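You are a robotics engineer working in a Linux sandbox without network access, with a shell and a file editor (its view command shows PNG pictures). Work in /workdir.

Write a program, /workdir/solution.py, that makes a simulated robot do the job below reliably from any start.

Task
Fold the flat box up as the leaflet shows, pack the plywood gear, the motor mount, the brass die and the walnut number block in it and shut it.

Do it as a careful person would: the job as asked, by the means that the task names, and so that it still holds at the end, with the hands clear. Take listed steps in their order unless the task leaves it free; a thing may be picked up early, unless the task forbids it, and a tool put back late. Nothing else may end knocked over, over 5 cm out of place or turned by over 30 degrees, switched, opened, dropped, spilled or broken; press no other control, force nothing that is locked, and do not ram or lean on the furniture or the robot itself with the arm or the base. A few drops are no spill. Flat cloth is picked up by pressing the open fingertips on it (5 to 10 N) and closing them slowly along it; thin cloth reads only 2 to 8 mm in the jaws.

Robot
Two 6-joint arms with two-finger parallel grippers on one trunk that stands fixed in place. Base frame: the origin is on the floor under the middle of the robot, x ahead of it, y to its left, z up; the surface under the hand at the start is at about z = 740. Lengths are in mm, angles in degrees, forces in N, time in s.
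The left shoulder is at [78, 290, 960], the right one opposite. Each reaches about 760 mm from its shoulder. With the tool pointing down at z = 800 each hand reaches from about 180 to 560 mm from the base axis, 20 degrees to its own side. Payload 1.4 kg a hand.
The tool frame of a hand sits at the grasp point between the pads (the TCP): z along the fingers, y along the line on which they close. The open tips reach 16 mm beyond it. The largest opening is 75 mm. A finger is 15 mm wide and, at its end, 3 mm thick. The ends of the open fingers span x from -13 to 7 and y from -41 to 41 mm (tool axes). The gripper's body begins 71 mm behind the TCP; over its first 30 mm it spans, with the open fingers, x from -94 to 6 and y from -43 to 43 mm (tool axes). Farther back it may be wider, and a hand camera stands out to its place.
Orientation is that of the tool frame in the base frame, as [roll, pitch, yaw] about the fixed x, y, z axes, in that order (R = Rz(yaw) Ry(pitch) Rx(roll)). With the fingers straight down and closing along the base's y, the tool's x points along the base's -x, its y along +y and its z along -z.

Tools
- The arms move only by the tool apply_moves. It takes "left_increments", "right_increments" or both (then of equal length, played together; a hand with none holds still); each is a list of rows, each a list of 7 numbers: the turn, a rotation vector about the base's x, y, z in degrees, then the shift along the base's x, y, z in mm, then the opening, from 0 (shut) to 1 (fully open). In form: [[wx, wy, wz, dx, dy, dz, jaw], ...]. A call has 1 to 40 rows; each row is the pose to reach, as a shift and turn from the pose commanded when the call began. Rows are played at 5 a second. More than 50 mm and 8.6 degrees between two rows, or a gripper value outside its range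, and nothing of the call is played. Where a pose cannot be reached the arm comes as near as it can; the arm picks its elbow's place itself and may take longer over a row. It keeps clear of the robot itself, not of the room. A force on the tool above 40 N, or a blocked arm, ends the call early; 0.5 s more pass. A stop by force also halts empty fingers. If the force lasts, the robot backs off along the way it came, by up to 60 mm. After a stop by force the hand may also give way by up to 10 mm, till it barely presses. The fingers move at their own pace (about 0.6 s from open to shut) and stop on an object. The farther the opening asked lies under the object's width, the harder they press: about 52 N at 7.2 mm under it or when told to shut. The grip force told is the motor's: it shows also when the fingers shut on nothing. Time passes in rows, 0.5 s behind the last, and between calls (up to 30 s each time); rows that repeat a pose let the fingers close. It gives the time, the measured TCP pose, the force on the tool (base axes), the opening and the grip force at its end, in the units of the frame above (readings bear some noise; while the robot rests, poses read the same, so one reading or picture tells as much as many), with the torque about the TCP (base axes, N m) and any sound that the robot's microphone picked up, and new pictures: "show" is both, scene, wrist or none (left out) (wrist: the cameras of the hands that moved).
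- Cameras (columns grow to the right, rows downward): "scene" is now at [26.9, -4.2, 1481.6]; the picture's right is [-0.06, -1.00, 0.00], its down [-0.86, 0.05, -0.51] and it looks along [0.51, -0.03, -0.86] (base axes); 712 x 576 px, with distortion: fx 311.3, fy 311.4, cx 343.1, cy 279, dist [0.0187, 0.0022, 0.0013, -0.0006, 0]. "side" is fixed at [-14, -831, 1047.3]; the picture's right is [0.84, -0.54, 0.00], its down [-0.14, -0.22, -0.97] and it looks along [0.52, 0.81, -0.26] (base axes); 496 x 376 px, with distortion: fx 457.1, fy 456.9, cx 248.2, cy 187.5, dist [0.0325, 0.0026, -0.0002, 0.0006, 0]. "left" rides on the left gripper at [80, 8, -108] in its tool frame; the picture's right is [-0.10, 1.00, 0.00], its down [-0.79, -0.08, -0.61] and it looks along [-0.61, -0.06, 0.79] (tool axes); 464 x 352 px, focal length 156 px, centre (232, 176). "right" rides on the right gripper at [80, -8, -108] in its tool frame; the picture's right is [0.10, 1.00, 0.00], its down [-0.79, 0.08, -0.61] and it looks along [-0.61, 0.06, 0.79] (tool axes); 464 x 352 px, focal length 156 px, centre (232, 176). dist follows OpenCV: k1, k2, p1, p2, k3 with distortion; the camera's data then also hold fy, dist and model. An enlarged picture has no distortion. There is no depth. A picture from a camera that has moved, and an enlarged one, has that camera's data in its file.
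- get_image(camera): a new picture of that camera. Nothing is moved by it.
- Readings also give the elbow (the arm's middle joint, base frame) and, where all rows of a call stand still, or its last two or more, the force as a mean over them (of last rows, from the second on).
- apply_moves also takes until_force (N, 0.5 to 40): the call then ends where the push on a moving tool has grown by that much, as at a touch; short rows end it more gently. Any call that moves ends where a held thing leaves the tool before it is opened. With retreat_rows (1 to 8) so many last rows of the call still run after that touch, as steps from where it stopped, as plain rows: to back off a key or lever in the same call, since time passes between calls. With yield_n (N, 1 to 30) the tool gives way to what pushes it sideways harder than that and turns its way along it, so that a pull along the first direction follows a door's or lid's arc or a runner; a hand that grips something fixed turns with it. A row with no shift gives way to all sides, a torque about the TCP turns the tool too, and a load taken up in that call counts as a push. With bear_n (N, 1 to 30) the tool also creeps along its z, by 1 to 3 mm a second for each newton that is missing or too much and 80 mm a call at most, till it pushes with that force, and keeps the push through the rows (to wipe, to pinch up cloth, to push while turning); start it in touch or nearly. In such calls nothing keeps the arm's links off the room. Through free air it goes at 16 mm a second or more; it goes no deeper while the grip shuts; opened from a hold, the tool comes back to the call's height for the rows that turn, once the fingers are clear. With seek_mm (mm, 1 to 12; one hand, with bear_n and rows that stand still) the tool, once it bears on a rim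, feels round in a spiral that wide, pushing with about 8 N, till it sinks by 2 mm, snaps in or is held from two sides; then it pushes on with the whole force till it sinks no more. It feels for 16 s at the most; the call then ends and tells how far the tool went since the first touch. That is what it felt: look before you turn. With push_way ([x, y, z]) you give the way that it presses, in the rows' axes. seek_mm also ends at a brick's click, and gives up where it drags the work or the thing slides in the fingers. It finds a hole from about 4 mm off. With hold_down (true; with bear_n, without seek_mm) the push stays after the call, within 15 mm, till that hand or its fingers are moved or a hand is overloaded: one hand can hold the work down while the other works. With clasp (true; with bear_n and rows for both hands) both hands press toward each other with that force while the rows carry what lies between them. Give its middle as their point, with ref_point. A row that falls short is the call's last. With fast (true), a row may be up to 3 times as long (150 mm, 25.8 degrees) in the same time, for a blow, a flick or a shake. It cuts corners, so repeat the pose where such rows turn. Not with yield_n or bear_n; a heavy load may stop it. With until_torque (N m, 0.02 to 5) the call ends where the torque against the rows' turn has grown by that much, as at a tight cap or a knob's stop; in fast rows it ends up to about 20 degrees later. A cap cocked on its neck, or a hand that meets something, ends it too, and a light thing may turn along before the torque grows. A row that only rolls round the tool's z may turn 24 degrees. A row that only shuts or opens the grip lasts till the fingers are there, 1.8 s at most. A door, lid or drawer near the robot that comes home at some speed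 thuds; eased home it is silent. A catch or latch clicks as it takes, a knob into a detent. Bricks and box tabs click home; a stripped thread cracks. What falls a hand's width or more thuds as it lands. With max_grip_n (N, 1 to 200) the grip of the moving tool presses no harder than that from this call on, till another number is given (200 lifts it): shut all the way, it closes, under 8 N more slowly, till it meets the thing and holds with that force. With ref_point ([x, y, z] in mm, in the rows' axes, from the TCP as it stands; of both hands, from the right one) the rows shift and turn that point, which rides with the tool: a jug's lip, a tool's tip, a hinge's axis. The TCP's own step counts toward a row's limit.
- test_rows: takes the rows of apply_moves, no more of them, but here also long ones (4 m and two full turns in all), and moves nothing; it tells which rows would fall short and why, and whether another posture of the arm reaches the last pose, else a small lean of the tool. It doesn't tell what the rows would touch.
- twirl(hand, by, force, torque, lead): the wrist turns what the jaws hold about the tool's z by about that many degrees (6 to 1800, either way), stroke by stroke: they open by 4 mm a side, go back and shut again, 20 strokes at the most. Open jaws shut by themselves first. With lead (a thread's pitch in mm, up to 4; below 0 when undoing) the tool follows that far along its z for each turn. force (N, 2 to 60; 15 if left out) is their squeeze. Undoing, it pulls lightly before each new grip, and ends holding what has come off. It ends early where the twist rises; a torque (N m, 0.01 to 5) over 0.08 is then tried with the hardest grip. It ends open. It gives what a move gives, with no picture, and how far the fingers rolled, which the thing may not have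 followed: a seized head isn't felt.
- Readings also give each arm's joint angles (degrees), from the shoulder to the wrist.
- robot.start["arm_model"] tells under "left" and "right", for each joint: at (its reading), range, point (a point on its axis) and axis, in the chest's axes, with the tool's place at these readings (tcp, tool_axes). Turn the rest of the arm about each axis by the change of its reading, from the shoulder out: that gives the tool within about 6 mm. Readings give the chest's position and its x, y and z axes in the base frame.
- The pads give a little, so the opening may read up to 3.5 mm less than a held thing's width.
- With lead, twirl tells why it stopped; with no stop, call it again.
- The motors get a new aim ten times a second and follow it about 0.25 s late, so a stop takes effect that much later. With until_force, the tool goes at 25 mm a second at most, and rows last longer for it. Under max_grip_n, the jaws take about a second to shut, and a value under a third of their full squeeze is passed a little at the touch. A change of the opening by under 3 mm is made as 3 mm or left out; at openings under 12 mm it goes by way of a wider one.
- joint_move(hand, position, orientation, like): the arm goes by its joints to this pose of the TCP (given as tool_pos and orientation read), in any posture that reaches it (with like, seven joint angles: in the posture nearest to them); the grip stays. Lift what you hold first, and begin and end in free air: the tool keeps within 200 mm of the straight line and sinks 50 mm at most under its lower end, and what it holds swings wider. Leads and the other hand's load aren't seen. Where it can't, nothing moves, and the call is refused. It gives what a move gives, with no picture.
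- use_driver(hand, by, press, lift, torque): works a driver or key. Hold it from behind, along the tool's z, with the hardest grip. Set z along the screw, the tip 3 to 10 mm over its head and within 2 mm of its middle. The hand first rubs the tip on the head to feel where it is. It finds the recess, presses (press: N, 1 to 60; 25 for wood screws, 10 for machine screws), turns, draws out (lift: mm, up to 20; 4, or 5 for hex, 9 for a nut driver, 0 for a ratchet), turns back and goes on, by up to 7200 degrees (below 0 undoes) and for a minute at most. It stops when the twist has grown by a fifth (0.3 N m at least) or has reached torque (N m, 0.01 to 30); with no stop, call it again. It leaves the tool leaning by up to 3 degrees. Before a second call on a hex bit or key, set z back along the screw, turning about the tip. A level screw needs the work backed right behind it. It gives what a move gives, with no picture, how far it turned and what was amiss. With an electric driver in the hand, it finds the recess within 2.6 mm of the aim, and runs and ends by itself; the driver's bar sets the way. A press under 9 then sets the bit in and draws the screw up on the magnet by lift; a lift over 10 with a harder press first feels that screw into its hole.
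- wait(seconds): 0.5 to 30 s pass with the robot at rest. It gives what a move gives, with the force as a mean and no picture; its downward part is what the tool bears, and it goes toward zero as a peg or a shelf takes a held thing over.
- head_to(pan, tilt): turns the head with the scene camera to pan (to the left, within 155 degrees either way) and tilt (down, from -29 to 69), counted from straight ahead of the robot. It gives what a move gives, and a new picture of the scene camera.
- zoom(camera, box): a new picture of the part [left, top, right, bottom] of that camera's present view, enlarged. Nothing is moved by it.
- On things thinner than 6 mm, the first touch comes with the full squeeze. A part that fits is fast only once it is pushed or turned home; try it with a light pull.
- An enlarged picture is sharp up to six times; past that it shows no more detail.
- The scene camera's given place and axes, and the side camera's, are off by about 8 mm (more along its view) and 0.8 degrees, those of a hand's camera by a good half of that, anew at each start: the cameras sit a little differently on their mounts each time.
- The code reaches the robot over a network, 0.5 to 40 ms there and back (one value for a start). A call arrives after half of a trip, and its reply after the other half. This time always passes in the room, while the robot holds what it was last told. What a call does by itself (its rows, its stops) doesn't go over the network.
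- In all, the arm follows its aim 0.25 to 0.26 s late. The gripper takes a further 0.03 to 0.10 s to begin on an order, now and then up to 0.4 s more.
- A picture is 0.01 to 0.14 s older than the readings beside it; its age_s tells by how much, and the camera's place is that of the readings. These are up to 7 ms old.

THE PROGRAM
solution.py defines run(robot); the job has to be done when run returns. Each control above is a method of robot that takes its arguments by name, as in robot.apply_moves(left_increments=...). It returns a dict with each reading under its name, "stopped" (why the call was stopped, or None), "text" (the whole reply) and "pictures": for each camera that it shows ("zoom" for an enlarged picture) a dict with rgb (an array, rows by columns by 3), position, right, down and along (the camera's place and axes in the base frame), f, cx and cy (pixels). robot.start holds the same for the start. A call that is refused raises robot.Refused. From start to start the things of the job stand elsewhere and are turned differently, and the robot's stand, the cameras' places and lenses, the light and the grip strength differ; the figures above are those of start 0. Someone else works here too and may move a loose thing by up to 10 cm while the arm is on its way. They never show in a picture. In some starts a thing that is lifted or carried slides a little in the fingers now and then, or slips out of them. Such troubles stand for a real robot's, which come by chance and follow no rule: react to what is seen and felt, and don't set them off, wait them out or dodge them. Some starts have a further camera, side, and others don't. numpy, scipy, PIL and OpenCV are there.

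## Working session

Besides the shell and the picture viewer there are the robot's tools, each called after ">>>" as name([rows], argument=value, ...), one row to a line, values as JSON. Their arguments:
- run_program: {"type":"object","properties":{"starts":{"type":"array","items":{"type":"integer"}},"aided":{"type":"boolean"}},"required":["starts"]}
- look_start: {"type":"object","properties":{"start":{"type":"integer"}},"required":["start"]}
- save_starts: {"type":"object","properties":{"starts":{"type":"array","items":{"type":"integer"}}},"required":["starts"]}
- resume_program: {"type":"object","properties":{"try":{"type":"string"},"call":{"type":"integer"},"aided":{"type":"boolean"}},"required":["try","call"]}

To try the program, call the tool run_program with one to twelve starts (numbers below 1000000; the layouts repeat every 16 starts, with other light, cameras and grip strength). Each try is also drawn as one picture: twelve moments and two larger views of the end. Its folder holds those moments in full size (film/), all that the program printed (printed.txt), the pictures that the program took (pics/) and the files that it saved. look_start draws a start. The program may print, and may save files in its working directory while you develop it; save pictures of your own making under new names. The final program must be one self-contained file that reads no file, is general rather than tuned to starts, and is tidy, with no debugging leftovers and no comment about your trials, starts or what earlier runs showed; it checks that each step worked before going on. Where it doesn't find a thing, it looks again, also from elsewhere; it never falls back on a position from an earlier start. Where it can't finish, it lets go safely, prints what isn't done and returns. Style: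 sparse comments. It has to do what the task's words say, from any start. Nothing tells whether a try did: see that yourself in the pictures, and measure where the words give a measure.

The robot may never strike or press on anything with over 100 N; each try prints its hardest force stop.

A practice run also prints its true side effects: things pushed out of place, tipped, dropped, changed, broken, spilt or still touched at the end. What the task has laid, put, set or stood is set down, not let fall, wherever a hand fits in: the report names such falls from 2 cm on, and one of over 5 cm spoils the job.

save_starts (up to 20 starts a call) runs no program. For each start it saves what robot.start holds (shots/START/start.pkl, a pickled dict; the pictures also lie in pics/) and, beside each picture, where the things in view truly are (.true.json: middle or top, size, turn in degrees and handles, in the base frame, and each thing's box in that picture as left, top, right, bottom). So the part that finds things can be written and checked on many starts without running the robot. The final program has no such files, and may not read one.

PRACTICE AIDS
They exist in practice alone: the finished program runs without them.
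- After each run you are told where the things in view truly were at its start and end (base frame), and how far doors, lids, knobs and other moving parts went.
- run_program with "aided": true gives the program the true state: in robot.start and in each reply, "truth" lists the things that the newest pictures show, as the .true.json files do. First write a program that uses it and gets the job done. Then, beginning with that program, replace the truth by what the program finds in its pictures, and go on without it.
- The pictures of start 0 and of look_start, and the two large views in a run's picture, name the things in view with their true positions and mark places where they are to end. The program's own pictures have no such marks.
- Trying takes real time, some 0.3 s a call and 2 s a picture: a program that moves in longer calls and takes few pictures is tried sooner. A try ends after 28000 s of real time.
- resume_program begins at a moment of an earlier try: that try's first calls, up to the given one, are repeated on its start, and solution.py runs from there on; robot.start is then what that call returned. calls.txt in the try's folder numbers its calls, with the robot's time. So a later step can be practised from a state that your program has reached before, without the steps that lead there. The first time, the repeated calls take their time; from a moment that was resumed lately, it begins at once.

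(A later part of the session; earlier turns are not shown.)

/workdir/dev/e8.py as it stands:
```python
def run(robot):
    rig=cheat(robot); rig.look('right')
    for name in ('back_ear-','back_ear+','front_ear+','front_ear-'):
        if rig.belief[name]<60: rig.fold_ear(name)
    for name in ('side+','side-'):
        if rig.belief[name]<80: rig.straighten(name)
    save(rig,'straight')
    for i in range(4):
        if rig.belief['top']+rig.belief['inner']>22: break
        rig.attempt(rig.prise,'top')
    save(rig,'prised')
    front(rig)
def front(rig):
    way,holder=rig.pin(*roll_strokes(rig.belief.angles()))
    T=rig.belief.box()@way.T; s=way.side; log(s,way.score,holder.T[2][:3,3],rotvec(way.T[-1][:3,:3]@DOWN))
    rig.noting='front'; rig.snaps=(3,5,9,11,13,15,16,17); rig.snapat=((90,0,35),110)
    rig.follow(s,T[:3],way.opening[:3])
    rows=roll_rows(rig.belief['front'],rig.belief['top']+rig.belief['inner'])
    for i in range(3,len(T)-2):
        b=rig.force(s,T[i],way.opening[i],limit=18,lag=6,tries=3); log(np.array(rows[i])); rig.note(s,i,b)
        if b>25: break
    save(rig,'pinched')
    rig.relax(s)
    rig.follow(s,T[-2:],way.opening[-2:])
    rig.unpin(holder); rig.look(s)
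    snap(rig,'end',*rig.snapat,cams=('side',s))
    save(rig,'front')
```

```bash
cd /workdir/dev; cat pack.py hooks.py dev.py build.py olib.py lib.py off.py see.py e3.py e8.py; echo ------; tail -40 ../runs/054_start14/solution.py; ls ../runs/054_start14
```

```text
PARTS = {'plywood gear': vec(51, 51, 18), 'motor mount': vec(56, 40, 16), 'brass die': vec(34, 34, 16),
         'walnut number block': vec(58, 36, 18)}


def grasps(name):
    """Tool poses in the frame of a part's underside, with the width that the jaws meet."""
    size = PARTS[name]
    yaws = np.arange(0, 360, 15) if size[0] == size[1] else np.arange(0, 360, 90)
    yaw, pitch = (a.ravel() for a in np.meshgrid(yaws, (0, -12, 12, -24, 24, -35, 35, -45, 45)))
    T = lifted(tip_poses(turns(2, yaw) @ turns(1, pitch) @ DOWN, 0), np.outer(10 + 3 * np.abs(np.sin(np.radians(pitch))), UP))
    return T @ pose(p=(0, 0, 7)), np.where(yaw % 180 == 0, size[1], size[0]), np.abs(pitch) / 5


def transfer_strokes(angles, name, source, targets, cost=0.0):
    """Takes a part from one pose to any of some others, all in the box's frame."""
    G, widths, costs = grasps(name)
    strokes = []
    for width in set(widths):
        some = widths == width
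        pick = np.broadcast_to(source @ G[some], (len(targets), some.sum(), 4, 4)).reshape(-1, 4, 4)
        place = lifted(targets[:, None] @ G[some], 0.5 * UP).reshape(-1, 4, 4)
        T = np.stack([hover(pick, 70), pick, pick, hover(pick, 70), hover(place, 85), hover(place, 30), place, place,
                      hover(place, 30), hover(place, 85)], 1)
        wide, loose = min(width + 22, 75), width + 10
        strokes.append(Stroke(T, [wide] * 2 + [width] * 5 + [loose] * 3, shapes_of(angles, [{}]), 0, ('base',),
                              (np.reshape(cost, (-1, 1)) + costs[some] + width / 20 + np.zeros((len(targets), 1))).ravel()))
    return strokes


def drag_stroke(angles, source, shifts, press, touched=()):
    """The shut fingers press on a point and draw it along the table."""
    R = leanings(72, 1500, 4)[0]
    low = (SHUT_FINGERS[:8] @ np.swapaxes(R, -1, -2))[..., 2].min(1)
    T = tip_poses(R, source - low[:, None] * UP)
    shift = shifts[np.arange(len(T)) % len(shifts)]
    end = lifted(T, shift)
    T = np.stack([lifted(T, 45 * UP), lifted(T, 5 * UP), T, T, lifted(T, shift / 2), end, end, lifted(end, 45 * UP)], 1)
    return Stroke(T, 0, shapes_of(angles, [{}]), [0, 0, 0, press, press, press, 0, 0], touched, 5 * (1 + R[:, 2, 2]))


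class Packer(Folder):
    def part_pose(self, name):
        return self.room.blocks[name][0]

    def set_part(self, name, T):
        self.room.blocks[name] = T, PARTS[name] * (-0.5, -0.5, 0), PARTS[name] * (0.5, 0.5, 1)

    def transfer_ways(self, name, targets, cost=0.0):
        box = self.belief.box()
        strokes = transfer_strokes(self.belief.angles(), name, inv(box) @ self.part_pose(name), inv(box) @ targets, cost)
        return sorted((way for stroke in strokes for way in self.room.ways(stroke, box, touched=(name,))), key=lambda way: -way.score)

    def transfer(self, name, way, packing):
        side, box = way.side, self.belief.box()
        grasp = inv(self.part_pose(name)) @ box @ way.T[1]
        self.make_room(way)
        self.go(way)
        self.look(side)
        pick = self.part_pose(name) @ grasp
        self.follow(side, [lifted(pick, 25 * UP), pick, pick], way.opening[0])
        self.play({side: [pick] * 4}, {side: 0}, max_grip_n=200)
        log('grip', self.arms[side].width, way.opening[2])
        self.follow(side, hover(pick, FLOOR_Z + 70))
        self.room.blocks.pop(name)
        if not self.try_go(side, way.q[4], 0):
            raise Trouble('no way')
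        self.look(side)
        log('grip', self.arms[side].width, way.opening[2])
        T = (self.belief.box() if packing else box) @ way.T
        self.follow(side, T[[5, 6, 6]])
        self.play({side: [T[7]] * 4}, {side: way.opening[7] / 75})
        self.follow(side, T[8:])
        self.set_part(name, T[6] @ inv(grasp))
        self.look(side)

    def drag(self, name, shift):
        box = self.belief.box()
        top = apply(inv(box) @ self.part_pose(name), PARTS[name] * UP)
        stroke = drag_stroke(self.belief.angles(), top, np.array([shift]) @ box[:3, :3], 8)
        way = self.room.ways(stroke, box, touched=(name,))[0]
        self.make_room(way)
        self.go(way)
        log('drag', way.side, way.q[2], way.T[2][2, 2])
        self.follow(way.side, box @ way.T, 0, way.pushes, mm=10)
        self.look(way.side)


import pickle, os
from PIL import Image
np.set_printoptions(precision=1, suppress=True, linewidth=200)
_OUT = open('log.txt', 'w')
_T0 = time.time()
SHORT = {'right side': 'side+', 'left side': 'side-', 'right front ear': 'front_ear+', 'left front ear': 'front_ear-',
         'right back ear': 'back_ear+', 'left back ear': 'back_ear-', 'front wall': 'front', 'wall top': 'top',
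         'inner wall': 'inner', 'back wall': 'back', 'lid': 'lid', 'lid flap': 'flap', 'right lid wing': 'wing+',
         'left lid wing': 'wing-'}


def log(*a):
    print(*a, file=_OUT, flush=True)


class Spy:
    def __init__(self, robot, calls=0):
        self._r, self.start, self.Refused, self.calls, self.t = robot, robot.start, robot.Refused, calls, 0
        self.truth = {}
        self.take(robot.start)

    def take(self, r):
        self.t = r.get('t') or self.t
        self.fresh = {t['name']: t for t in r.get('truth', [])}
        self.truth.update(self.fresh)
        for l in r['text'].split('\n'):
            if not l.startswith(('t:', 'left_', 'right_', 'chest', 'head', 'taken', 'stops so')) and 'joints allow' not in l and 'times;' not in l:
                log('   >>', self.calls, l[:300])

    def __getattr__(self, name):
        def call(**k):
            self.calls += 1
            r = getattr(self._r, name)(**k)
            self.take(r)
            return r
        return call

    def state(self):
        b = self.fresh.get('flat box')
        s = f"box {b['centre'][0]:.0f},{b['centre'][1]:.0f},{b['centre'][2]:.0f} {b['yaw'] - 90:.0f} t{b['tilt']} " if b else ''
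        return s + ' '.join(f"{SHORT[n[9:]]}={t['now']:.1f}" for n, t in sorted(self.fresh.items()) if n[9:] in SHORT and self.changed(n, t['now']))

    def changed(self, n, a):
        old = self.__dict__.setdefault('told', {})
        if abs(old.get(n, 0) - a) < 0.8: return False
        old[n] = a
        return True


def save(rig, tag):
    robot, rig.robot = rig.robot, None
    reply, rig.reply = rig.reply, None
    pickle.dump(_state(rig), open(f'state_{robot.calls}.pkl', 'wb'))
    rig.robot, rig.reply = robot, reply
    log(f'== {tag}: call {robot.calls} t {robot.t} wall {time.time() - _T0:.0f}')


def _state(o):
    if type(o).__name__ in globals() and hasattr(o, '__dict__') and type(o).__module__ == Spy.__module__:
        return ('obj', type(o).__name__, id(o), {k: _state(v) for k, v in o.__dict__.items()})
    if isinstance(o, dict):
        return {k: _state(v) for k, v in o.items()}
    return o


def _unstate(o, seen):
    if isinstance(o, tuple) and len(o) == 4 and isinstance(o[0], str) and o[0] == 'obj':
        if o[2] not in seen:
            seen[o[2]] = object.__new__(globals()[o[1]])
            seen[o[2]].__dict__.update({k: _unstate(v, seen) for k, v in o[3].items()})
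        return seen[o[2]]
    if isinstance(o, dict):
        return {k: _unstate(v, seen) for k, v in o.items()}
    return o


def restore(robot):
    import base64, zlib
    rig = _unstate(pickle.loads(zlib.decompress(base64.b64decode(SAVED))), {})
    rig.robot, rig.reply = Spy(robot, SAVED_CALL), robot.start
    return rig


_SHOTS = [0]


def snap(rig, tag, point=(0, 0, 30), half=170, cams=('side', 'scene')):
    """Development close-ups of a point given in the box's frame."""
    X = apply(rig.belief.box(), point)
    for cam in cams:
        if cam in SIGN:
            p = rig.robot.get_image(camera=cam)['pictures'][cam]
        else:
            if cam not in rig.robot.start['pictures']:
                rig.robot.start['pictures'][cam] = rig.robot.get_image(camera=cam)['pictures'][cam]
            v = View(rig.robot.start['pictures'][cam])
            c = v.project(X); h = half * v.f[0] / apply(inv(v.T), X)[2]; k = v.size[1] / v.size[0]
            box = [max(0, c[0] - h), max(0, c[1] - h * k), min(v.size[0], c[0] + h), min(v.size[1], c[1] + h * k)]
            p = rig.robot.zoom(camera=cam, box=[int(b) for b in box])['pictures']['zoom']
        im = cv2.resize(p['rgb'], (464, 360), interpolation=cv2.INTER_AREA)
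        im = np.clip(im * (125.0 / im.mean()), 0, 255).astype(np.uint8)
        cv2.putText(im, tag, (4, 18), 0, 0.6, (255, 255, 0), 2)
        _SHOTS[0] += 1
        Image.fromarray(im).save(f'snap_{_SHOTS[0]:03d}.jpg', quality=90)
        log(f'   [{_SHOTS[0]}] {tag} {cam}:', rig.robot.state())


_DATA = []


def where(rig, side, tag=''):
    arm = rig.arms[side]; B = inv(rig.belief.box())
    _DATA.append((side, arm.q, arm.lag(), rig.reply[side + '_contact_force'], rig.reply[side + '_wrist_torque']))
    pickle.dump(_DATA, open('data.pkl', 'wb'))
    T, A = B @ arm.tool(), B @ arm.aimed()
    log(f'   {tag} {side} tip {apply(T, (0, 0, 16))} aim {apply(A, (0, 0, 16))} rot {rotvec(T[:3, :3] @ A[:3, :3].T)} lag {arm.lag()} '
        f'F {B[:3, :3] @ rig.reply[side + "_contact_force"]} w {arm.width}')


def peek(rig, tag='', cam='scene'):
    rig.robot.get_image(camera=cam)
    log('   *', tag, rig.robot.state())
def leaflet_block(a,b):
    a,b=vec(*a,740),vec(*b,740); e=unit(b-a); o=np.cross(UP,e)
    return pose(np.c_[e,o,UP]@rx(63),(a+b)/2),vec(-210,0,-60),vec(210,297,0)
def tang(rig,n): return {SHORT.get(k[9:]):t.get('now') for k,t in rig.robot.truth.items()}.get(n)
class Cheat(Packer):
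    def look(self,side,tag=''):
        if self.belief['wing-']>60: self.robot.get_image(camera='side'); log('   side',self.robot.state())
        self.robot.get_image(camera='scene')
        for n in CREASES:
            a=tang(self,n)
            if a is not None: self.belief.expect(n,a,0.01)
        b=self.robot.truth['flat box']
        self.belief.x[62:65]=self.off+vec(*b['centre'][:2],b['yaw']-90)
        for n,t in self.robot.fresh.items():
            if n in PARTS and n in self.room.blocks:
                T=pose(rz(t['yaw']),vec(*t['centre'])-PARTS[n]*UP/2+(*self.off[:2],0))
                if strides(T,self.part_pose(n),1.5,3)>1: log('      ',n,t['centre'],t['yaw'],t.get('tilt'),t['size'])
                self.set_part(n,T)
        log('   look',self.robot.t,self.robot.state())
    def note(self,side,i,behind):
        arm=self.arms[side]; C=self.belief.box()@crease_frame(self.belief.angles(),self.noting)
        w=arm.load
        T=inv(C)@arm.tool(); ab=sorted([apply(T,(0,s*arm.width/2,16)) for s in (-1,1)],key=lambda p:p[1])
        log(f'  {i} behind {behind:.0f} tips',ab[0][1:].round(),ab[1][1:].round(),'w',arm.width,'grip',self.reply[side+'_grip_force'],'push',(C[:3,:3].T@w[:3]).round(),(C[:3,:3].T@w[3:]*10).round())
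        if i in self.snaps: snap(self,str(i),*self.snapat,cams=('side',))
        else: peek(self,'',side)
def cheat(robot):
    rig=restore(robot); rig.__class__=Cheat
    if not hasattr(rig,'room'):
        rig.room=Room(); rig.room.blocks['leaflet']=leaflet_block((684,-188),(374,-490))
        rig.robot.get_image(camera='scene')
        for n,t in rig.robot.truth.items():
            if not n.startswith('flat'): rig.room.blocks[n]=(pose(rz(t['yaw']),t['centre']),-vec(*t['size'])/2,vec(*t['size'])/2)
        for a in rig.arms.values(): a.push=np.zeros(3)
        b=rig.robot.truth['flat box']; log(b, rig.belief['box'])
        rig.off=rig.belief['box']-vec(*b['centre'][:2],b['yaw']-90)
    for a in rig.arms.values(): a.__dict__.setdefault('load',np.zeros(6))
    return rig
def tell(rig,side,name,tag='',cam=None):
    arm=rig.arms[side]; C=rig.belief.box()@crease_frame(rig.belief.angles(),name)
    T=inv(C)@arm.tool(); ab=sorted([apply(T,(0,s*arm.width/2,16)) for s in (-1,1)],key=lambda p:p[1]); rep=rig.reply
    if cam: rig.robot.get_image(camera=cam)
    log('     ',tag,'tips',ab[0][1:],ab[1][1:],'grip',rep[side+'_grip_force'],'w',arm.width,'F',C[:3,:3].T@rep[side+'_contact_force'],'M',C[:3,:3].T@rep[side+'_wrist_torque']*10,tang(rig,name) if cam else '')
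def raise_flap(rig,name,hold=8):
    for i in range(6):
        if rig.belief[name]>31: break
        rig.prise(name)
    rig.bend(name,hold)
import sys,glob,base64,zlib,os
# usage: build.py main.py [run call]
os.chdir('/workdir/dev')
mods=open('modules.txt').read().split()
src=''.join(open(m+'.py').read() for m in mods)+open('hooks.py').read()+open('dev.py').read()
if len(sys.argv)>2:
    d=glob.glob(f'/workdir/runs/{int(sys.argv[2]):03d}_*')[0]
    src+=f"\nSAVED_CALL={int(sys.argv[3])}\nSAVED={base64.b64encode(zlib.compress(open(f'{d}/state_{sys.argv[3]}.pkl','rb').read()))!r}\n"
src+='\n\n'+open(sys.argv[1]).read()
src+='''
_run=run
def run(robot):
    try: _run(robot)
    except Exception:
        import traceback; log(traceback.format_exc()[-1500:]); print('exception')
'''
compile(src,'s','exec'); open('/workdir/solution.py','w').write(src)
from lib import *
import os
os.chdir('/tmp')
exec(open('/workdir/dev/hooks.py').read()); exec(open('/workdir/dev/dev.py').read())
def load(run,call):
    d=glob.glob(f'/workdir/runs/{run:03d}_*')[0]
    return _unstate(pickle.load(open(f'{d}/state_{call}.pkl','rb')),{})
def wrench(side,q,dq):
    J=np.zeros((6,6)); T=fk(side,q)
    for j in range(6):
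        D=fk(side,q+np.eye(6)[j]*0.01); J[:3,j]=(D[:3,3]-T[:3,3])/1000/np.radians(0.01); J[3:,j]=rotvec(D[:3,:3]@T[:3,:3].T)/0.01
    return np.linalg.solve(J.T,STIFFNESS*dq)
import sys; sys.path.insert(0,'/workdir/dev')
from off import *
for _f in open('/workdir/dev/modules.txt').read().split():
    exec(compile(open(f'/workdir/dev/{_f}.py').read(),_f+'.py','exec'))
np.set_printoptions(precision=2,suppress=True,linewidth=200)
def overlay(view,poses,k=2,gain=1.4,found=True):
    im=cv2.resize(np.clip(view.rgb*gain,0,255).astype(np.uint8),None,fx=k,fy=k,interpolation=cv2.INTER_CUBIC)
    for n,T in poses.items():
        c=outline(n,CARD/2)
        for a,b in zip(c,np.roll(c,-1,0)):
            X=apply(inv(view.T)@T,np.linspace(a,b,8)); X=X[X[:,2]>20]
            if len(X)>1: cv2.polylines(im,[np.int32(((view.pixels(X)+.5)*k-.5)*16)],False,(255,0,0),1,cv2.LINE_AA,4)
    if found:
      for n,(rim,nor,seen) in getattr(view,'found',{}).items():
        for s in seen: cv2.circle(im,tuple(np.int32(((s+.5)*k-.5)*16)),24,(0,255,0),-1,cv2.LINE_AA,4)
    return im
import json,pickle,glob
import numpy as np, cv2
from PIL import Image
def start(i): return pickle.load(open(f'/workdir/shots/{i}/start.pkl','rb'))
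def truth(i):
    T={}
    for f in glob.glob(f'/workdir/shots/{i}/pics/*.true.json'):
        for t in json.load(open(f))['things']: T[t['name']]=t
    return T
def loadpic(path):
    p=json.load(open(path.replace('.png','.json')))
    p={k:(np.array(v) if isinstance(v,list) else v) for k,v in p.items()}
    p['rgb']=np.array(Image.open(path).convert('RGB'))
    return p
def proj(p,X):
    X=np.asarray(X,float)-p['position']
    z=X@p['along']; x=X@p['right']/z; y=X@p['down']/z
    if 'dist' in p:
        k1,k2,p1,p2,k3=p['dist']; r2=x*x+y*y; g=1+k1*r2+k2*r2**2+k3*r2**3
< truncated lines 324-421 >
...oWwm4L/ZhqgBj8vppQjwka4KhQGvJrN4GPghYUoGwHOoKyH+et/dX8DvvOq5A/hPt3g2gx9wEWM6+LNCxDLAL8N7IR78C24WG0BPXv5UGfS9Ey8VQG+5WL8U9G8n4wNAj7SCnehDpF6Sfr3QftI/fZNK+llfXUh/gXstqfcmTdbfbCikHhKb0wz706Rksl8YtiH3b4tfkevpqwiyvhXPIPPtBRtKPN7/Aj2h4+hL2euB1kpe+JqSegIFqc95z7LxMRqu6jHQkk5ErOwS204nHMJJdM0Z16XX4GQmmR35BrboXOIT2c97LNEbz77ZXoeMUWl477xaOSPUJplT4dAThU8y2V+gfKXisXMH82dKxKKnUcUzqPSRuP0j67WjBVnoad2B+t6v5mjROblLGkJ2qMw0re/JLQdk5mLDwrs5HUe1igVszi7Gab3iqt1eTlM+7wJDSX4W/Y1QyDPyPxkB+TJJmccg74MhiBfyF+J5KcDDjx29CXzytLpDwItWPb8K+L2MfruBpzpd4CrwLXt3MQNvMMukGfhv6Aj9ZhqPi+7l+EUaHynziDPwaq76E37IvjWvgeegmcgK/nqGUg3wOwtWPwT/adL6++AH7Pcm/qxi2yrwy/j5WYF/Yb4O0ZPX7iX63qaUaNBbxk3q347HZYIeKdR3EehDqE4O0K/fxhEE/VOl6hboZ4VWiEN/oZyZHeq9S+Y/gfobDw8P1ENM3cj+FD+mh/3CvdhLcP/mx3AGrqdxyWR9m/lsNsy3WDrFk3Wi/JTkZJn1J0Kv4q5+cR+3aEd0Ubo3g043FqecU/QpPZGDdjpyc995dRQxCfXVC5iYY945xcl23i74OnOViHyCLfbV/bhdU8wIb7pY6Ggybx2Satn+4Qk7QvyNY+d4vnzGb9fedxtTqkZ1ivW9PFu6cUCCj5U7TzZmnJvWIRTSiu0P7zrQH/IcJypSLz8SWUBJTVkRdk+KkfKAQ1NUfm7HlF9nC2I2QF4bU3wt5GedfeYIeUZLXnRAvoxicDXkfTAtlIT8BVc1LuDhX4khfHIPjTrgRVv2cwG/9+r1ucBTTY1xBr4lI3c/8Ab1irmA/7b45jngcVlfxMBHKnf8DLwa0VzCDylrKgGeQ2oi8ddnzkfgd3aqUnxI859mXlsBfsBdVsSf1XK2Bfwyy60vgX8hJJLoyT+pEH2vohnRW36NIvq3s+FEj9QdehD0IVIRltCvL5Qm/dNje0k/y+Ao6S+w96tCvTfjDam/5bSTesi0houwP10mTfYLXTnk/k1HqAKup6uGzsP6Ftq5GuYbQ8heh7sUTsrSaHZfZdW9uDl8fSBjTBGWTzb2cbl0GjWYeHmdsw/FPvTWlG2vNXCVXtMlJXUHzDDrWInb3B34zdnFiukMMbhjXfhi08VBKM3DVGWmkRtuivOJclDrxsuX5unPWNyN+EWLcnoZGaokZuwNOv26EgteFC64yZyPw7ZfUywSyEVCm6znbatpxh2HtTYufcdGefhG/8KQ4Impz8W7WQr5gEV8aZDXJhvyGPKzPIz91Gl5Rkcv90C+TCe7AeR9pOX0Q/4Cd7sL8PBLzi3sovHJIxaMYxovOql1ESeN37tc9+4lGk+VIsgCfEt6f9/bNN7gmEysKI3/NqFU3kzjcWmW3QA+UlSWHfBqsm7cB36IeYEu8Bz4GOaAv/69WTX4nb3V14D/lL1ovI7mBzRrqtKi+bPcP4iDX0boK6M2zb8gdbkN9ORziuVA35vyiOgtdxwl+reRHqJHqh/2AX2IvMoO6NcXOZL+6amnpJ/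1sYX0FyQ2X4d67yxOUn9LWHUD6iFZ3mR/yrGX7BcOJZD7NzkNcj0d5OeF9S3QYg7Mt9snSh8GFLFSNuzOnfkl6gQ2ZzE9s8M2Cclk3XxX7myHzcoVNwZ2BuPkER5Nj+vmyOQuV2nI/d3ofZGhz2U/T8xoY7DyDGc4Mv50SPaeMitScqSbE9ySiDelH7VvzU1ABmcZ2Zrkc7CDF2vC3VYLbNdhmtInFopPleBp3WNxmEmpXkPyxhW0qjB+hZtFGUqsMT8UmrJvyte7bgmSR8nOzgL5gM+kSF7bpw5+yM8ypY6toOUZvXY7BPkyp1aLQ97Hoex0yF9Qnx0CPHyHR+7AJ2/V3nuaxosW3cJWROP3fqZLB55ql8Ve4FtG9TsDb9B6lPDfXPXcgcf1eBnhI2Vdugi8mjcS6cAPad5MeA43MpXAX6/zOhz8zjU6GPynNluswA94t4Ed/FktQlnglwlIWQH+hZXPJUFPfmcW0fdu8SF6y9ccRP929S3RI32KIfqQsHTSr19zOh/6p/S5pJ91OJ30Fz5cWgX1XvyO1N82LST1kFErsj9NSCD7haoKcv8m7dcP11P3HWR9e5RL5tuH9PINlc/y0ecex3L5uByc9dqSO8J0Ay7nNKs/xqqHTKNy2q3GNFFw+rsXlfM34WzxOyUNw5a4MkJjBlMwG/5Ye0ju5agiHuH9dOZkVjo+7srlUmy+H2mzz10n5JeP90kLDrzc7YDd5m6oWKcfgPeUSWV/5AnHKYEHrKMMK9DmNXxf73ZeQMqP6d1z/SOmfN6VLSL5p3W1YpBHufvtesgHrBy7D3ltpq0XID+LoXAh5BmNbPWAfBmRs+2Q9+F0kRnyF1xnOAEP//SzZOCT1xYfAV50uL4R8HtLWJYCT3VWCl0ajW+ZzbcGeIMc44T/JutLeFzMvsXTaXwkif404NVYlAkCP+TpPRngOaxsvwz+ep/tCPzOAWMI/KfntCLBD1h7ogb8WTIyxC9z960B+BeizxI9udWkvlejlwP0lh6rif6tX5fokdy/3QB9yOck0q/Hj0j/1OrjC+hn8S4i/QWv6aTey3Ce1N/4J+shhjZkf7qKmewXznwh92+jruR6+vS0CaxvBu/JfLvz5dABMYFSdPHNCfGMM6vwhfUX2+oPLMTcSdFRYQzquO/obt0gBy3sPRHOfddyJR56J2cx/5wy/mKyUiOzyRL18J27sLHwGNq8rGXLCCUOi3BLRTTMPokUvB6ucNnqgCSTelupz4NRkMeDLTtZItFdr2/25TaVOIrziIBY2mUstkR989ax6Cm/zuYHtkLebvqdNMg/FZEahjxKkfFH02j5gPbh4ZDX9mqvHuRnhfJoK9DyjHYn0EG+zC2Lbsj7wHokf8FFmeUEjYc/Y8WsEzQ++Tr+B8CLZooVzaDxe2vrzgJPdWf3C+Bbvpg2B3iDUpx0wH87f2daHo3HlZIjE0XjI7226DCg8WoGNPjHaPyQu6J5wHNovSsrS/PXO354t5/md775/l0+zX9aWroN/IAm6hOaNH+Wnznxyyz5fAT8C4vib4GevOxNDOh7j15oAL1l16cs0L99bho3oumRnvfMAX3Ii7AK6NfnnlOF/mmqdzP0s9zdjkB/IeUaqffuiLwE9Tdjplqoh3TwP4H9aVr/QtgvcKlT4f5t5+omuJ4my9jA+mbZeQDmW0Tv4SuxYs2oVuSZRv2WRajCsXO0rnIx8m142dPdvhSF0gfrfawVRDOfRl5RTuXFvAVznr2c/V7lEf1IvKB5OLonkH7Ul3cvuqrR1NklexAP7z7w+Y2bEb53MuGJuLYzXmk5fQ4nRxB+tSE1+BHrAaR26wjDPptcFBpzwaqKPnTK17t9MhWQ79xzuAbydrNyqyH/9Nzat5BH+dxvH+QD3rjtCHltxRm6kJ+lv7EN8oz2f9oI+TLbfQcg76M5u8eTlr9g7zkEPPz9QizAJ49Qnwm8aNUdhN/71GUN8FT5h1uAb3mhUxl4g1xu+cB/MzvEDzwuXlF34CNV+dik0Hg1GddygR9Sr1AJPIf2Pjfw1xdpe4PfefgeBfynAfPtwQ+ofWMd+LP2MxG/zP6rxL8QZk305DrH/EHfO1pJ9Ja5O4n+7dszokcaLyH6EB4+0q9fX0f6p8mLST+LZSfpL4hUk3qvsjapv1E5ST3kKXc/7E+7K21gv8AQTu7f2pnJ9VRy9Dysb9qaZL4h75AyrnR7xLfg1G65ICm0J4aSGNwhiJxfsdPVZjOi26MRrkuuL8ceXz6LRbZpYg7NIcb4swa4MN1wy+ObE5XGDBIcQ6MIt99V8RjkG6j0WJleLS+5FDPVZd18ul4Em43p8J/0cEP3pn+9bphogfYV8t3emC4+5fPuYwrJE6ekTYzT8p1HNLggb3e8IA3yTy+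EXoA8ygEhkg+4xKQE8tpcktZCfhZvyyzIM7JqmI9o+TKsg1mQ9/H4dQ3kL+TLlwIP/5SpLfDJtz1dBbzomksPgN+rmkl4qq7aacC3NNS9ALzBjDDCf3vnXAE8riWU9cBHUhXeAbwaTkVn4IewXKoBnsNVHlnw1y9b3Qp+586JXPCfpq2eAD/gwfnEn/XmFfHLHBsRBv9C2z6iJ38WSvS9rpN6y/ySE6B/u/mQF/RIX7csAn2IQDbp18uZkP5p6VgH9LMQL+kvZN4m9d6NgaT+JhlSBPUQFy2yP+1Ei2C/YJtP7t/Us8j1lHVlN6xvmwXIfOuas2DfB3UqcvBdfL9NyAQ9XvUkQ/rWGrTNnN986PMSdLbG8cOTdZJYR7TdxXyxE/YZ6mmeqKcgVed3Pvd32OMbfOWvOHh58evXeXmZuar4cMkly6xBHfw1kR692h2F+q8PR+VKB6LduksyXrNPfY4A1yjJrxeNewR54tjtDOQ7Z8wuhrxdhxuJkH9a0M0CeZRt9TshH5BbgOS1cZ8RgvysSjUbyDMaV82BfBnVpUtv0PI+ihlmQf7Ch0eZwMOvmeMBfPL+E0rAi94x5gf8XruVRsBTDW389oTGt+z13wK8wfZmdeC/JaftBx6XDR0P8JHe9ckBr2b6wcXADwmZPh14Dt8M14K/3riOGfzOHmox4D/NYeQEP6BlO/Fn0Z0hfpmR88S/YPJ4Uk8+QvS9nhsx6C375Ij+Tdaa6JFs1xB9SEoz6dcvKiH908Io0s8KGCf9hRNWpN4bL4Kh/naKhdRDdjwl+9ObW8l+4eF9cv/W955cT5tTyPq2yI/MN6HptdPi9RzRtQz1tEh6W8StUJdQm7IcRblodRhmimPOcRe5p98ccdsiTa82Gr+NL5o7NtAbWy2aYL/LIYYP+PjfMF+ljAXYRuv7fFRxe+6Bp9rxwejuvjd61zLDkSGLZbqiiMaUz7uFdF+bujcq4odRIZBfb6cjCXniN7/kQb6zDwsf5O2eKIqC/NNZXOshj3Jb+jvIB/Q4SfLauDjVID/r+kIHyDM6L/QE8mUoniTvQ6CuAvIXsOEK4OErFCYCn3x27BjwogusCb93VsZ+4Kk+aid8y/t1scAb3G/flk7jv7HUTwCPa40yZzSNj7Sv6RnwavTVzgI/pPUW4TmE1TSCv96wkvidywdGwX8qXEj8gLaCxJ+lFkz8Ml/KiH+hfxPRk7++QvS9N58SvWX8GaJ/C49oBz3SzDKiD5EqIP16y3ekfxrbQfpZTWakvzDf/D3Uez0rSP3tbROph6xbTPanRt27Yb+QeyoI7t+MZefC9fTVarK+8WaS+XYu89Nby9XeqGlYIf74iDCqU+Yrlm/iwQPrHjT2P3bC4Wp1dZ+O26IclczxG+eC8LuTaSI2/vJY70uTAc+ELN73Wow3bfoqnGK+W1CA3w2t5F8yzVMyDo3dyTm24JLUlM+7UQ+Gg0XyHNjwQrN4dpQUclUchPx6lo8kTzzy+QbId7a4wAR5uzP5syD/FHN8gzzKtPBIyAe0bCN5bWxsZpCfFbjSC/KMOs+SfJlXDMaQ9/FW+QvkL9QOrwYevjxlH/DJXadFAS/6VCYr8HstWkaApzrXZyfwLad3OAJv8OKaeOC/ed44BTyuT2djgI/0dpse8Gqi5zYAP+TivcvAc8hvIf76Z4+J31m3n/hPBRqIH9Ari/izXrMSv0xVHvEvPEonevLUSX2vgR7RW8Y/IPq3sDGiR+o2J/qQDCrp19uWkP4ppzTpZ2VYkf6CxrswqPfKGJP621C8JtRDFBvJ/jTQOQL2C9cYI+H+Tc6CXE+3yZL1rWKEzDe1vdGbP3h/30+bXJpZ9pYTZ3ZVbDedaYK8WXjOam/Rx3WjkZcnsj1QLbefz3Ekgq6/TBae94ARpVnYK+jNW4Y/5aUWOo9pILmaHTZSm3bi1kX0ifeqV0z5vKM6+cdu3jcdrT7yRmzXhuW4UpWLe+16QZQZqwP59cfLUyFP/Av/Lch3jv1UCXm7qTkckH/qk5APeZTq4YqQD5gt5AV5bXRJrpCfJWrrDXlGJR8x5Mt0S3BB3gfvGBfkL0Q95wcefsY0wiffvvQB8KItji8Efq/S4d3AU+XwaLlO41uyqhLeoGoJFfhv1VdlgcfVIZ4EfKTcZw3Aq3kn0wr8EOdgwnNgeUD89Szdy8DvrB1M/Kel7cQPuJjlEfizWDSJX8bNi/gXLl4kevKHOUTfO9BG9JYGH4n+zWYF0SO9UiD6kIO390O/npOB9E8bhfygn1VXSvoLaapJUO81XpgB9bdjHqQekjhztJ22PxUaJPsF3pvk/m2eO7mezlck69ulyfkm+lVSOt/OE+XeL45Pj16FBQWKZt61Xo9c2x4Ea+60xZWl73abdPPiPbN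2rQ3ffruyaVqJ+PXouehjtepVDTsjbDraeKtBwA05jQ8yirzhnPI6ivMeWbTDtQRf1XmzoEagFH9TVtMR7b2M3q3x0vZQycCtxSS/fqyQ5IkHPRqHfOeI5FHI2w2O3UbyT53DIY+yPpPkA5oLUCGvreRFD+RnPZqdC3lGGRSSL9O7Yz/kfSQXk/wFqULCw6dYED55WbA08KLtV7MCv9dJ0wZ4qkvStwPfcokR4Q0mFc8C/tv48XDgcU372gh8pJv5fcCr4Znkh4T0LgCeQ+Qq4q9P1mkDv/PSfTHgP3WJygE/4M1U4s8ythMBv8yxrfHgXxCcwwF68iWVAqDv3aHuBHrL90eJ/m3g6DvQI1VbeIA+JNc+Dfr1y1tJ/9SghPSz5DO/sdL6CxtWfIZ678qACqi/CXSMQj3kUNAo7E8v5ZL9gpC0G9y/ZZiT6+nQnXOwvhXkFMF8Y8FvDQWKVlKKLcLrOgdHMZd+8I2jSjOrvkTsCkq8dBVnKnJvaTzYhdmY6Wb7zjuFe50iZMrLJ/DAqG0cu+8d3Hw+GIuuqZ7y9S7+yrFlZW61OGT2R7Rs/yVsZt4yo0b1KjrecItN63IqnkZx8ZYNTkIiB15Dfv3Yia+QJ34g1xTynTODiiFvV2VZCOSfMrGSPEq5EQnIB+SaNwh5bUWrNSA/61RTIOQZfR0n+TLzhUnex60kkr/w+q0p8PATwy4An7x0iBV40bd5lgO/12D7NeCpDrfsA75lILse8AYtu1uB/ybjTXhcX0KjgI+kzE94NVoPzYAfwqAoDjyHUGYv8NcrXB8Av7NdNfGfLmlVBT+gW6oL+LMuz1EAv8y7FzPyaP4FbYYloCe/PUsO9L1dhg9Bb9nXux/0b3MPXAA90tvRQtCHnLAh/Xo2cdI/Tcs8Av2sNkUe6C8sf3wX6r0p0w5A/e2OmTXUQwQnXsP+NDFxPewX3Bjr4f7t/QFuuJ4GWBXA+halReaboZ9HSIzWaory9lIBJlMGimjXvahPm/rQyAtPuf3SJ5HatllP0GA1ZpNYrcoU8gDTl+oFRjJNIDl2k51CVo1TPu8oul9qPZhbkHhepPw4dz06aRUddCKmFlsPHa4oFzuCBhU3+CfmR+GgzQI926wTscjST5Bfv3DRUcgT55NUgXznmmGSt7u5luSfHosdgjzKk7EkH9ByP8lrW7mLB/KzhLTSIM9o7kqSL6NynOR9mNH3Qf5CojLh4X9M2Ad88gOfCC9a9QXh9z54fpHwVE0pwLcUnr4ZeINhBXOB/3Z4djnwuMZzCR9p5ybCq9loSPghfUGBwHMo3eoE/vpE7xbwO7dtIP7Tw4eJHzCQ1wP8WbVXToFfhvXNGvAvnJmmCXryoudE33sF0YPe0l6H6N8WVs0BPZKUANGHbF9J+vV7C0j/dOsgO/Sz3mmS/kLAYCPUewUVV0H9TZSO1ENUK6Ngf3puKAP2CwLO5P7NfvlDuJ7e2kjWN5kAMt8aM/YIvfHmoNjx0F02dWtF1rmbp1umtqIoVRnsT72L1lNq3rMJ38DnFV87jzLPrYqwa4iOtbo35dfZ8RibaGP1RHRqbNVdV6loNDhvOTPTpijcXZjpP8vWCnW1XX0vWr8Bb7R4fFrcZTN2TVkY/GGxEd6hTvLrm/nnQZ64ACfJd/62k+Tt6ptFQ/5pm38O5FEOfwuBfMCMwm+Q18b+lORnmd8heUZsLiRfxvI+FfI+TnzOgfwFmwwn4OF3xgwBn1zpbBLworXXtgO/93L+ceCpcrFJA98yIIkLeIMNFbeB/5Y0yeNaoCEAfKRXiYRXc9W0Ffghi7cTnkM0RzT46yPrEfidjdYT/yl/BlcXzQ/YGbQT/Flzv3qDX2Zruwv4F+6bEz05/cJ60Pe6FxK95aENqaB/c9lM9Ehm84k+5NaZOdCvLw4WgP7ps8Okn8V+MAX6C0/s1aHeayNfBvW3a0rjUA8xESP707UlvrBf2HnzPdy/pfmR6+m+TrK+PZmcb7PefnPxeHcKbco0VTU+Ho9MDOK4dL+v46mzndgL9rqgU+E8t/XeN2EF+pnI9XbylM+7+15zY16onkANks7yhQ+D0ELf9k+SBbvwKUUNQ2ZxIyTKYpBlNc8YswV/Trax2YJbzPt6Opx1sXTMaj0ZeS/8saQc8utPOn6EPPGFb5ZBvnPH9E7I2+1q04D8U/G9JI+yeqEZ5AMKXyJ5bXPvkfwsi3skz+geOgz5MkkX3SDvg4tZEfIXlu8iPPyX1Y+AT56kTHjRZWKE32vdIw081QvvhIBvmX7ZDniDe+4R/ltJN+Fxia0IBD7Srm0GwKvhFd0J/JAXQ57Ac4gTJf76GaLE78y19Ar4T2sFYsEPGJNzHfxZwo+TwS+jH0T8C12lRE+u/JboewO15EFv+WQG0b8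p7SN6pO32ZqAPCRcl/foXPaR/mme5F/pZFtZp0F+YdozUewds/Uj9bROph4Sc3w/704z7+bBf6Ju8fxt4T66nUsfJ+nYvi8y3mY+y17knFKHhRKrhS6M8JBJRsvkbwx2cx+N59vRECzbujEmr+3JyyuddU+L94ztkLqDYnKFri5OSkXK3ciDdxCFsWjRTMyrMD1XwtXnUluzE4+NMR5bpRuDXjM2NG+aZoEwpxmqlN9H4toZsjkjzLpSrQvLr1WVlIE+cO94B8p1DF+VB3u4wOyfknz7P+QB5lNHaJB8w2pHktWnuGIH8LLn8EcgzOu/wHvJlrs02grwP49BvdrT8hZmvCA9f6psE8Mnn9gcDL/qyuzbwex+wdwJPdZdJAPAtD+UQ3qDlfsJ/C2sjPK7lOwgfqYvOEng1F6IJPyTfhQ14DuNfZMFfLzddFfzOw4L+4D/tHiR+QM9QFfBndfcSv4x7IPEvyB0ienK+eqLvzT1A9JYnDIj+rVSpCvRI7AzSoA/pyiX9+qMvSP904Zwc6Gc92k76C3XlI1DvXTYhAvW3nPekHvLGh+xPdwmT/cKuGHL/pq1Nrqc3Dcn6djWVzLeYiSYFoU+XUWF44Puqq63YpIz51Ua9F1hxMH/FHpWrUz7vVI9JHLE69hjzxA6+jZxfiaz2aS80l67G/u61by3O56AIAdWBO8yH8SeHCtb+nuM4+/2JYXWVVJTwyfAiXlmAjWKr8pO785F4bYsh211/tM1SHPLru71eQp64py3Jd5b6KAR5uy5MJP/UqGEu5FHWOJJ8wBXCspDXducYyc8aekjyjHo/vIJ8mcyKw5D38XCGNuQv3MGEh0/NI3xyniDCi6b2E37vLVwOPNXQRYRvmTxCeIN+gYT/xrJ6O/C4WJ66Ah+J6kp4NUvuEn4InZEJ8BxGb2eDv77/sjX4nW2PEv9pXgbxA1J1iD/LLID4ZTyvEf/CBg1b0JM/kCX63uQGorc0aSX6N5NzRI9k50/0IcxxB6FfLxylC/3Tne6kn3V6OekvHLcIh3qvVxOpvyklroN6yPhWsj89IkD2C7Vryf3bmxpyPbWbXN9Ewsh8S2zviWZhV6N0jLq1BWwaRcZH3j7XNH045fsKZ4ZV80qfvcCbn9t8aLRvwd8SP6dX899Bz2Yk5Zdx5WLHVznT+zv9UY0zoy91bxji69OYk8FRiGoHKiu3clci0b7GhCXHKvGMinmLGu6l4QIT0ScPimPwBTVJyK9vjyB54i/O34N854fWUpC3O6+c5J+WZpA8yjEDkg/4fvUQ5LUNSpH8LO6kjZBnVJZJ8mXmaZO8D/pkkr9Q2uAPPPynO24DnzyUbgbwovfLmRJ+Lyvhqc66SviWHSGEN5hqdg/4bxYhJsDjMjM5AXykFY2EV8PRTfgh32TnA88hs1AL/PWa6Zbgd6b2Ef9plzXxAyqOjYM/69h24pcRtlgJ/gWtOKInf3GM6HujDhO9pQqV6N+8FhA9kqMw0Yd4DIxAv14nnPRPb9uSftbx/sXQX6DfTOq9ozZNUH87NEDqIavOkv3p/cn9gk4ouX/bwk2upw+LyPoWOULmW0n8efP+JjWK2btHCQ3sU69zzzZ2OMI5cgl3Njit/3jjAK5kuCph1ZqJVn3tSN370h9nLm6RS28ORrKMX7IjGyORIF9JU+s3E+zqzcFwLC8WBX+1H6MOh+GvOw6LTzDb4Gq6CsH9E2Z4VvN1byuTLVg9+Snk199kaYI88Q7vm5DvPMuI5O1SLUn+aYuXB+RRomkVkA/4JC4a8trSZRshP8vrDA/kGQW3knwZvTNFkPdx+2ou5C94y+oDD5+7n/DJj/l3Ai/6Ez/h9z5+THiqqYucgG+ZuDISeIOd3YT/tmQZ4XGlHyV8JKUCwqvZ0vMS+CGbXvYDz+HxldPgr+8yUQC/84DoMPhP58xtBD9gujTxZwXKS4BfppiN+BfaLxM9+doUC9D3CkgxgN6yypro33x4L4IeaVsXP+hDpgmTfv3hdAvon96/mA39rFsVpL8guHEI6r2nLpP6W7AoqYdYu5L9aRgj2S/c6CH3b0snr6fa2WR9ixwk840nqf78O4ogZarn3e/j90E7xNV4+zrkeKZ83ft9/D5ox+/59/v4N4/f8+/38W8ev+ff7+PfPH7Pv9/Hv3n8nn+/j3/z+D3/fh//5vF7/v0+/s3j9/z7ffybx+/59/v4N4/f8+/38W8ev+ff7+PfPH7Pv9/Hv3n8mH8pfin2/n4pCUx2Ph6+KSEpwlQuYSpdAuM6H4+UuGkfHm7a17Dr+3cTmHxdHLemULmofN8fpvLHTct5MPkQVZAqTJWkrqY9C/22FOoS6lIduqgU6vKYFMMUYR16nWnfT9j2qEmSF9airIZDleJEO5ZbUJoavx+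6MpPfnzxPWEehvbUE5gAXRz9qynrKEvhxp4TpDl4eHnaejn/yQkw6TNHwUmFxSpXiK971Y31BC+PyoTp0ItVyh8PBR2jw1vG7Fif8KfbtjCymjbWooUGNd43ne8QuWnDWMfw01mafyWis9wXtMtquK9r+COPVTJmSLXuR4qwN15KC3uKRRZ/7W+NiKX8/th9gVBMY7Vw8/mY4JOJ3LkbSWpTeiWulVC1VirzmphgNGQvKjHtVMxO95SjWKnnNhU/NKen6l03HKJPDwRhgF/iPQ/xhclX5gP/hfPJ9utoFpFBZqGxqM+TvuDAekatCKdHfnzhhesBWF2eqn++fvaAOow5jTAp1dgKDk0LKnljyfUYqu56enva37wf8R4fu+/PvUS2hnxyYMKt/GDm9f3h8C3k8zIIiPDoWWChsO/nzgj/PeW1jXTtfhFNOB3/2D19sWvXj8V/PLSefx5LS679s/IGL5OT311b9OP/m+az3m4sxxenza/u8bTKUH4//em7183lYn7bGh9RqTn5f+Oe5bc3Qow4bY8oyp73rC94s+/n4r+c/nseUMmL0VX01/9wfr/fzvLdH0q/KU4/yJWz19mPU/3r813Ozn+Pz9+P4T+NsSWYbk6+/x1/863//Q3Peo5Z4Nu5CHf152Z9PF3ZjB6/zVT5KR5KkZM0bB8qbCX+ONDMPip696tr77gqUddNaly64bk1xdtn+yd6bjRImv6yNc3wWxWDYw7D4ginlUV19IsNRNUr0gY38K4uXUNyXNM/jEjelLGG4USYwn4MyfBtPsCohyr5XywbuXjT6+bruMyKu6hykn/wj8fH3/Mc/EnblyX+Kya8Kk18pyr8OBbsyGQpvf1/qnzwpI3nShX81kuSX3b3s/mzBor2j/+Qv6Md7/s+PyWWdyk1brRXjpt15YTi5Wq+lcv/tGk5F/zByYWsnV2wdsmJz6JOVvFubnPvqk8cbV1bR3gVVc/2PN0Vd/3drNpsp94eQF92Y030sPZCtG1+o26il0XsVMz23EDQKCaJ4DoiksCq8wm6nUZl1aSeyMLupdV2jDal/rbi44Yx8lUV4ss+jrY040LlmsMXvEdp5cIt3V3k/9gydXSbDsofyV0NFDrIWUvX++sMHN4QUJ1HWUiRVljVbB+lQ2Fryd8u6bqK45D0ojF6gQxHuaeNWcdOn9J++oHWzafLDG//Ha/Ufv+I/foXnsyLr9M9/Zto6TbX96/XZ+f9afSkOfxiDP6pf/7gq/OHxsMnfr7KjpPHNEWmWUJt8XLPqx7nyS+vEeUujKXmnBdo2crhX/Xj813P7yeexp0yTL7Ls7jGc/L7Mz/Nl7xUkXPLsKDJX8kqb0mb9fPzX8x/vx4GiwHfY4UOcwuT7kan6cc6Pbfbn5WymrJ1u/OH4C6Gfj/967ki+UuwpuwZ7Xz+VnjX5fcmf5xU9y3oMzfQoz0Jeeshbcv98/JfzsB+f64/jvPYP538c5z8+7gjLGNXt7xbelYz8dL2fdX/+5ox5Wiazbi2lhB4uEZw715mSspGd0njGnPKMj3G8/J5uFf/d7hbVZ/aUtGnywkyH11c1njw2eFFRl5L3oYB92M6Ocr22G9UyKFKkHeWdj0iIVi27c9x07ysHyoc96z+FSsyl6O/g58nVVqJUF9TKKMY5/nxdoz013Dkha8k79vmb2a4/ZC75JQ6FmTC1FTkPI8pDr+IFeDpFUid728Yx2vXLq3QRuyWiO6y/tX4sgfw1Bv7P1ltq2J+/j5j/+ULqn8Dss9XbPTBFL4HJx8vLI4V2k8xkSPu/uGmUx2QZTZhm7+7l4Aa30QnT3bfaOblv9fvL+9SV39e8I8+uRDzo68a9XLFrHTXvoYLeGbWWrzrJ33xsGKVitdlbqlE3FndC+R237+GwbAVRLfcuskZI+lf9eJfuK5X5BCP6Ef0zdTGJOe3kccEYyv/zcX45Jte8Px3jlT/GmOJa9etv6VX9R79FXjvR5+d7oP1WTErC7O+jGODl5SjovNXO529v4jUKmqplhfqwaHuRCvfAi5+WuBVX7Uu2fY2iTH4f/fi5H48X7r7PcP7Wlr/48JMLbM7/ZnB+TsCwNVW/fJ38mP/4W5RfvtJJUyYHhyPAzt3T30/Q09/DfquPIEynvx0jj8l/eDryD//rGG2Lokx+H/38ucmjaMRoJOm16s93/adj9L+aQP/1R6o8+SrS/50xolP+OTZ/GKNZHl5+Xj6CHl7+nn/9x0Ubm+lWnKuXn0haO/lefx2b0t2UH5/h15+jozulkhq6VNF2SsZm7eSryPy3xubHBePHNkTyx9iw2PvY+foKOrps/duR+eWTfJ+Hv4zMuog/fLKfP0dnxHyK2XMB5S8++f/fkZGq+vXrfzYyUpRfv/4YGX9fv5QERi8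np7+4hXemPQN8fHpKmHG2Npo3jsPm5NWyWL+GG6+E6R4uvlQ7b98UHbqEaZ5efi6ezikJzE4+Xt8nYQKzryftIZGEabT/sfNL0dHXodMRiknR8YxO+X71kPg/ryotpg=='


def run(robot):
    rig=cheat(robot); rig.look('right'); arm=rig.arms['left']; r=rig.arms['right']
    rig.noting='front'; rig.snaps=(); rig.snapat=((80,0,35),110)
    global MOST_LEAN
    MOST_LEAN=10
    T=r.aimed()
    for f in (20,22,24,26):
        rig.follow('right',[T]*3,0,-f*UP); log(f,rig.reply['right_contact_force']); c='click' in rig.reply['text']; rig.note('right',f,0)
        if c: break
    MOST_LEAN=7.5
    rig.follow('right',[T,lifted(T,45*UP)],0); rig.note('right',0,0)
    T=arm.aimed(); rig.follow('left',[T,T,lifted(T,60*UP)],25); rig.look('left')
    save(rig,'clicked')
    for n in ('wing+','wing-'):
        raise_flap(rig,n)
    save(rig,'wings')
    snap(rig,'wings',(-150,0,30),220,cams=('side','scene'))

_run=run
def run(robot):
    try: _run(robot)
    except Exception:
        import traceback; log(traceback.format_exc()[-1500:]); print('exception')
calls.txt
film
film.png
log.txt
pics
printed.txt
snap_001.jpg
snap_002.jpg
solution.py
state_389.pkl
state_445.pkl
```

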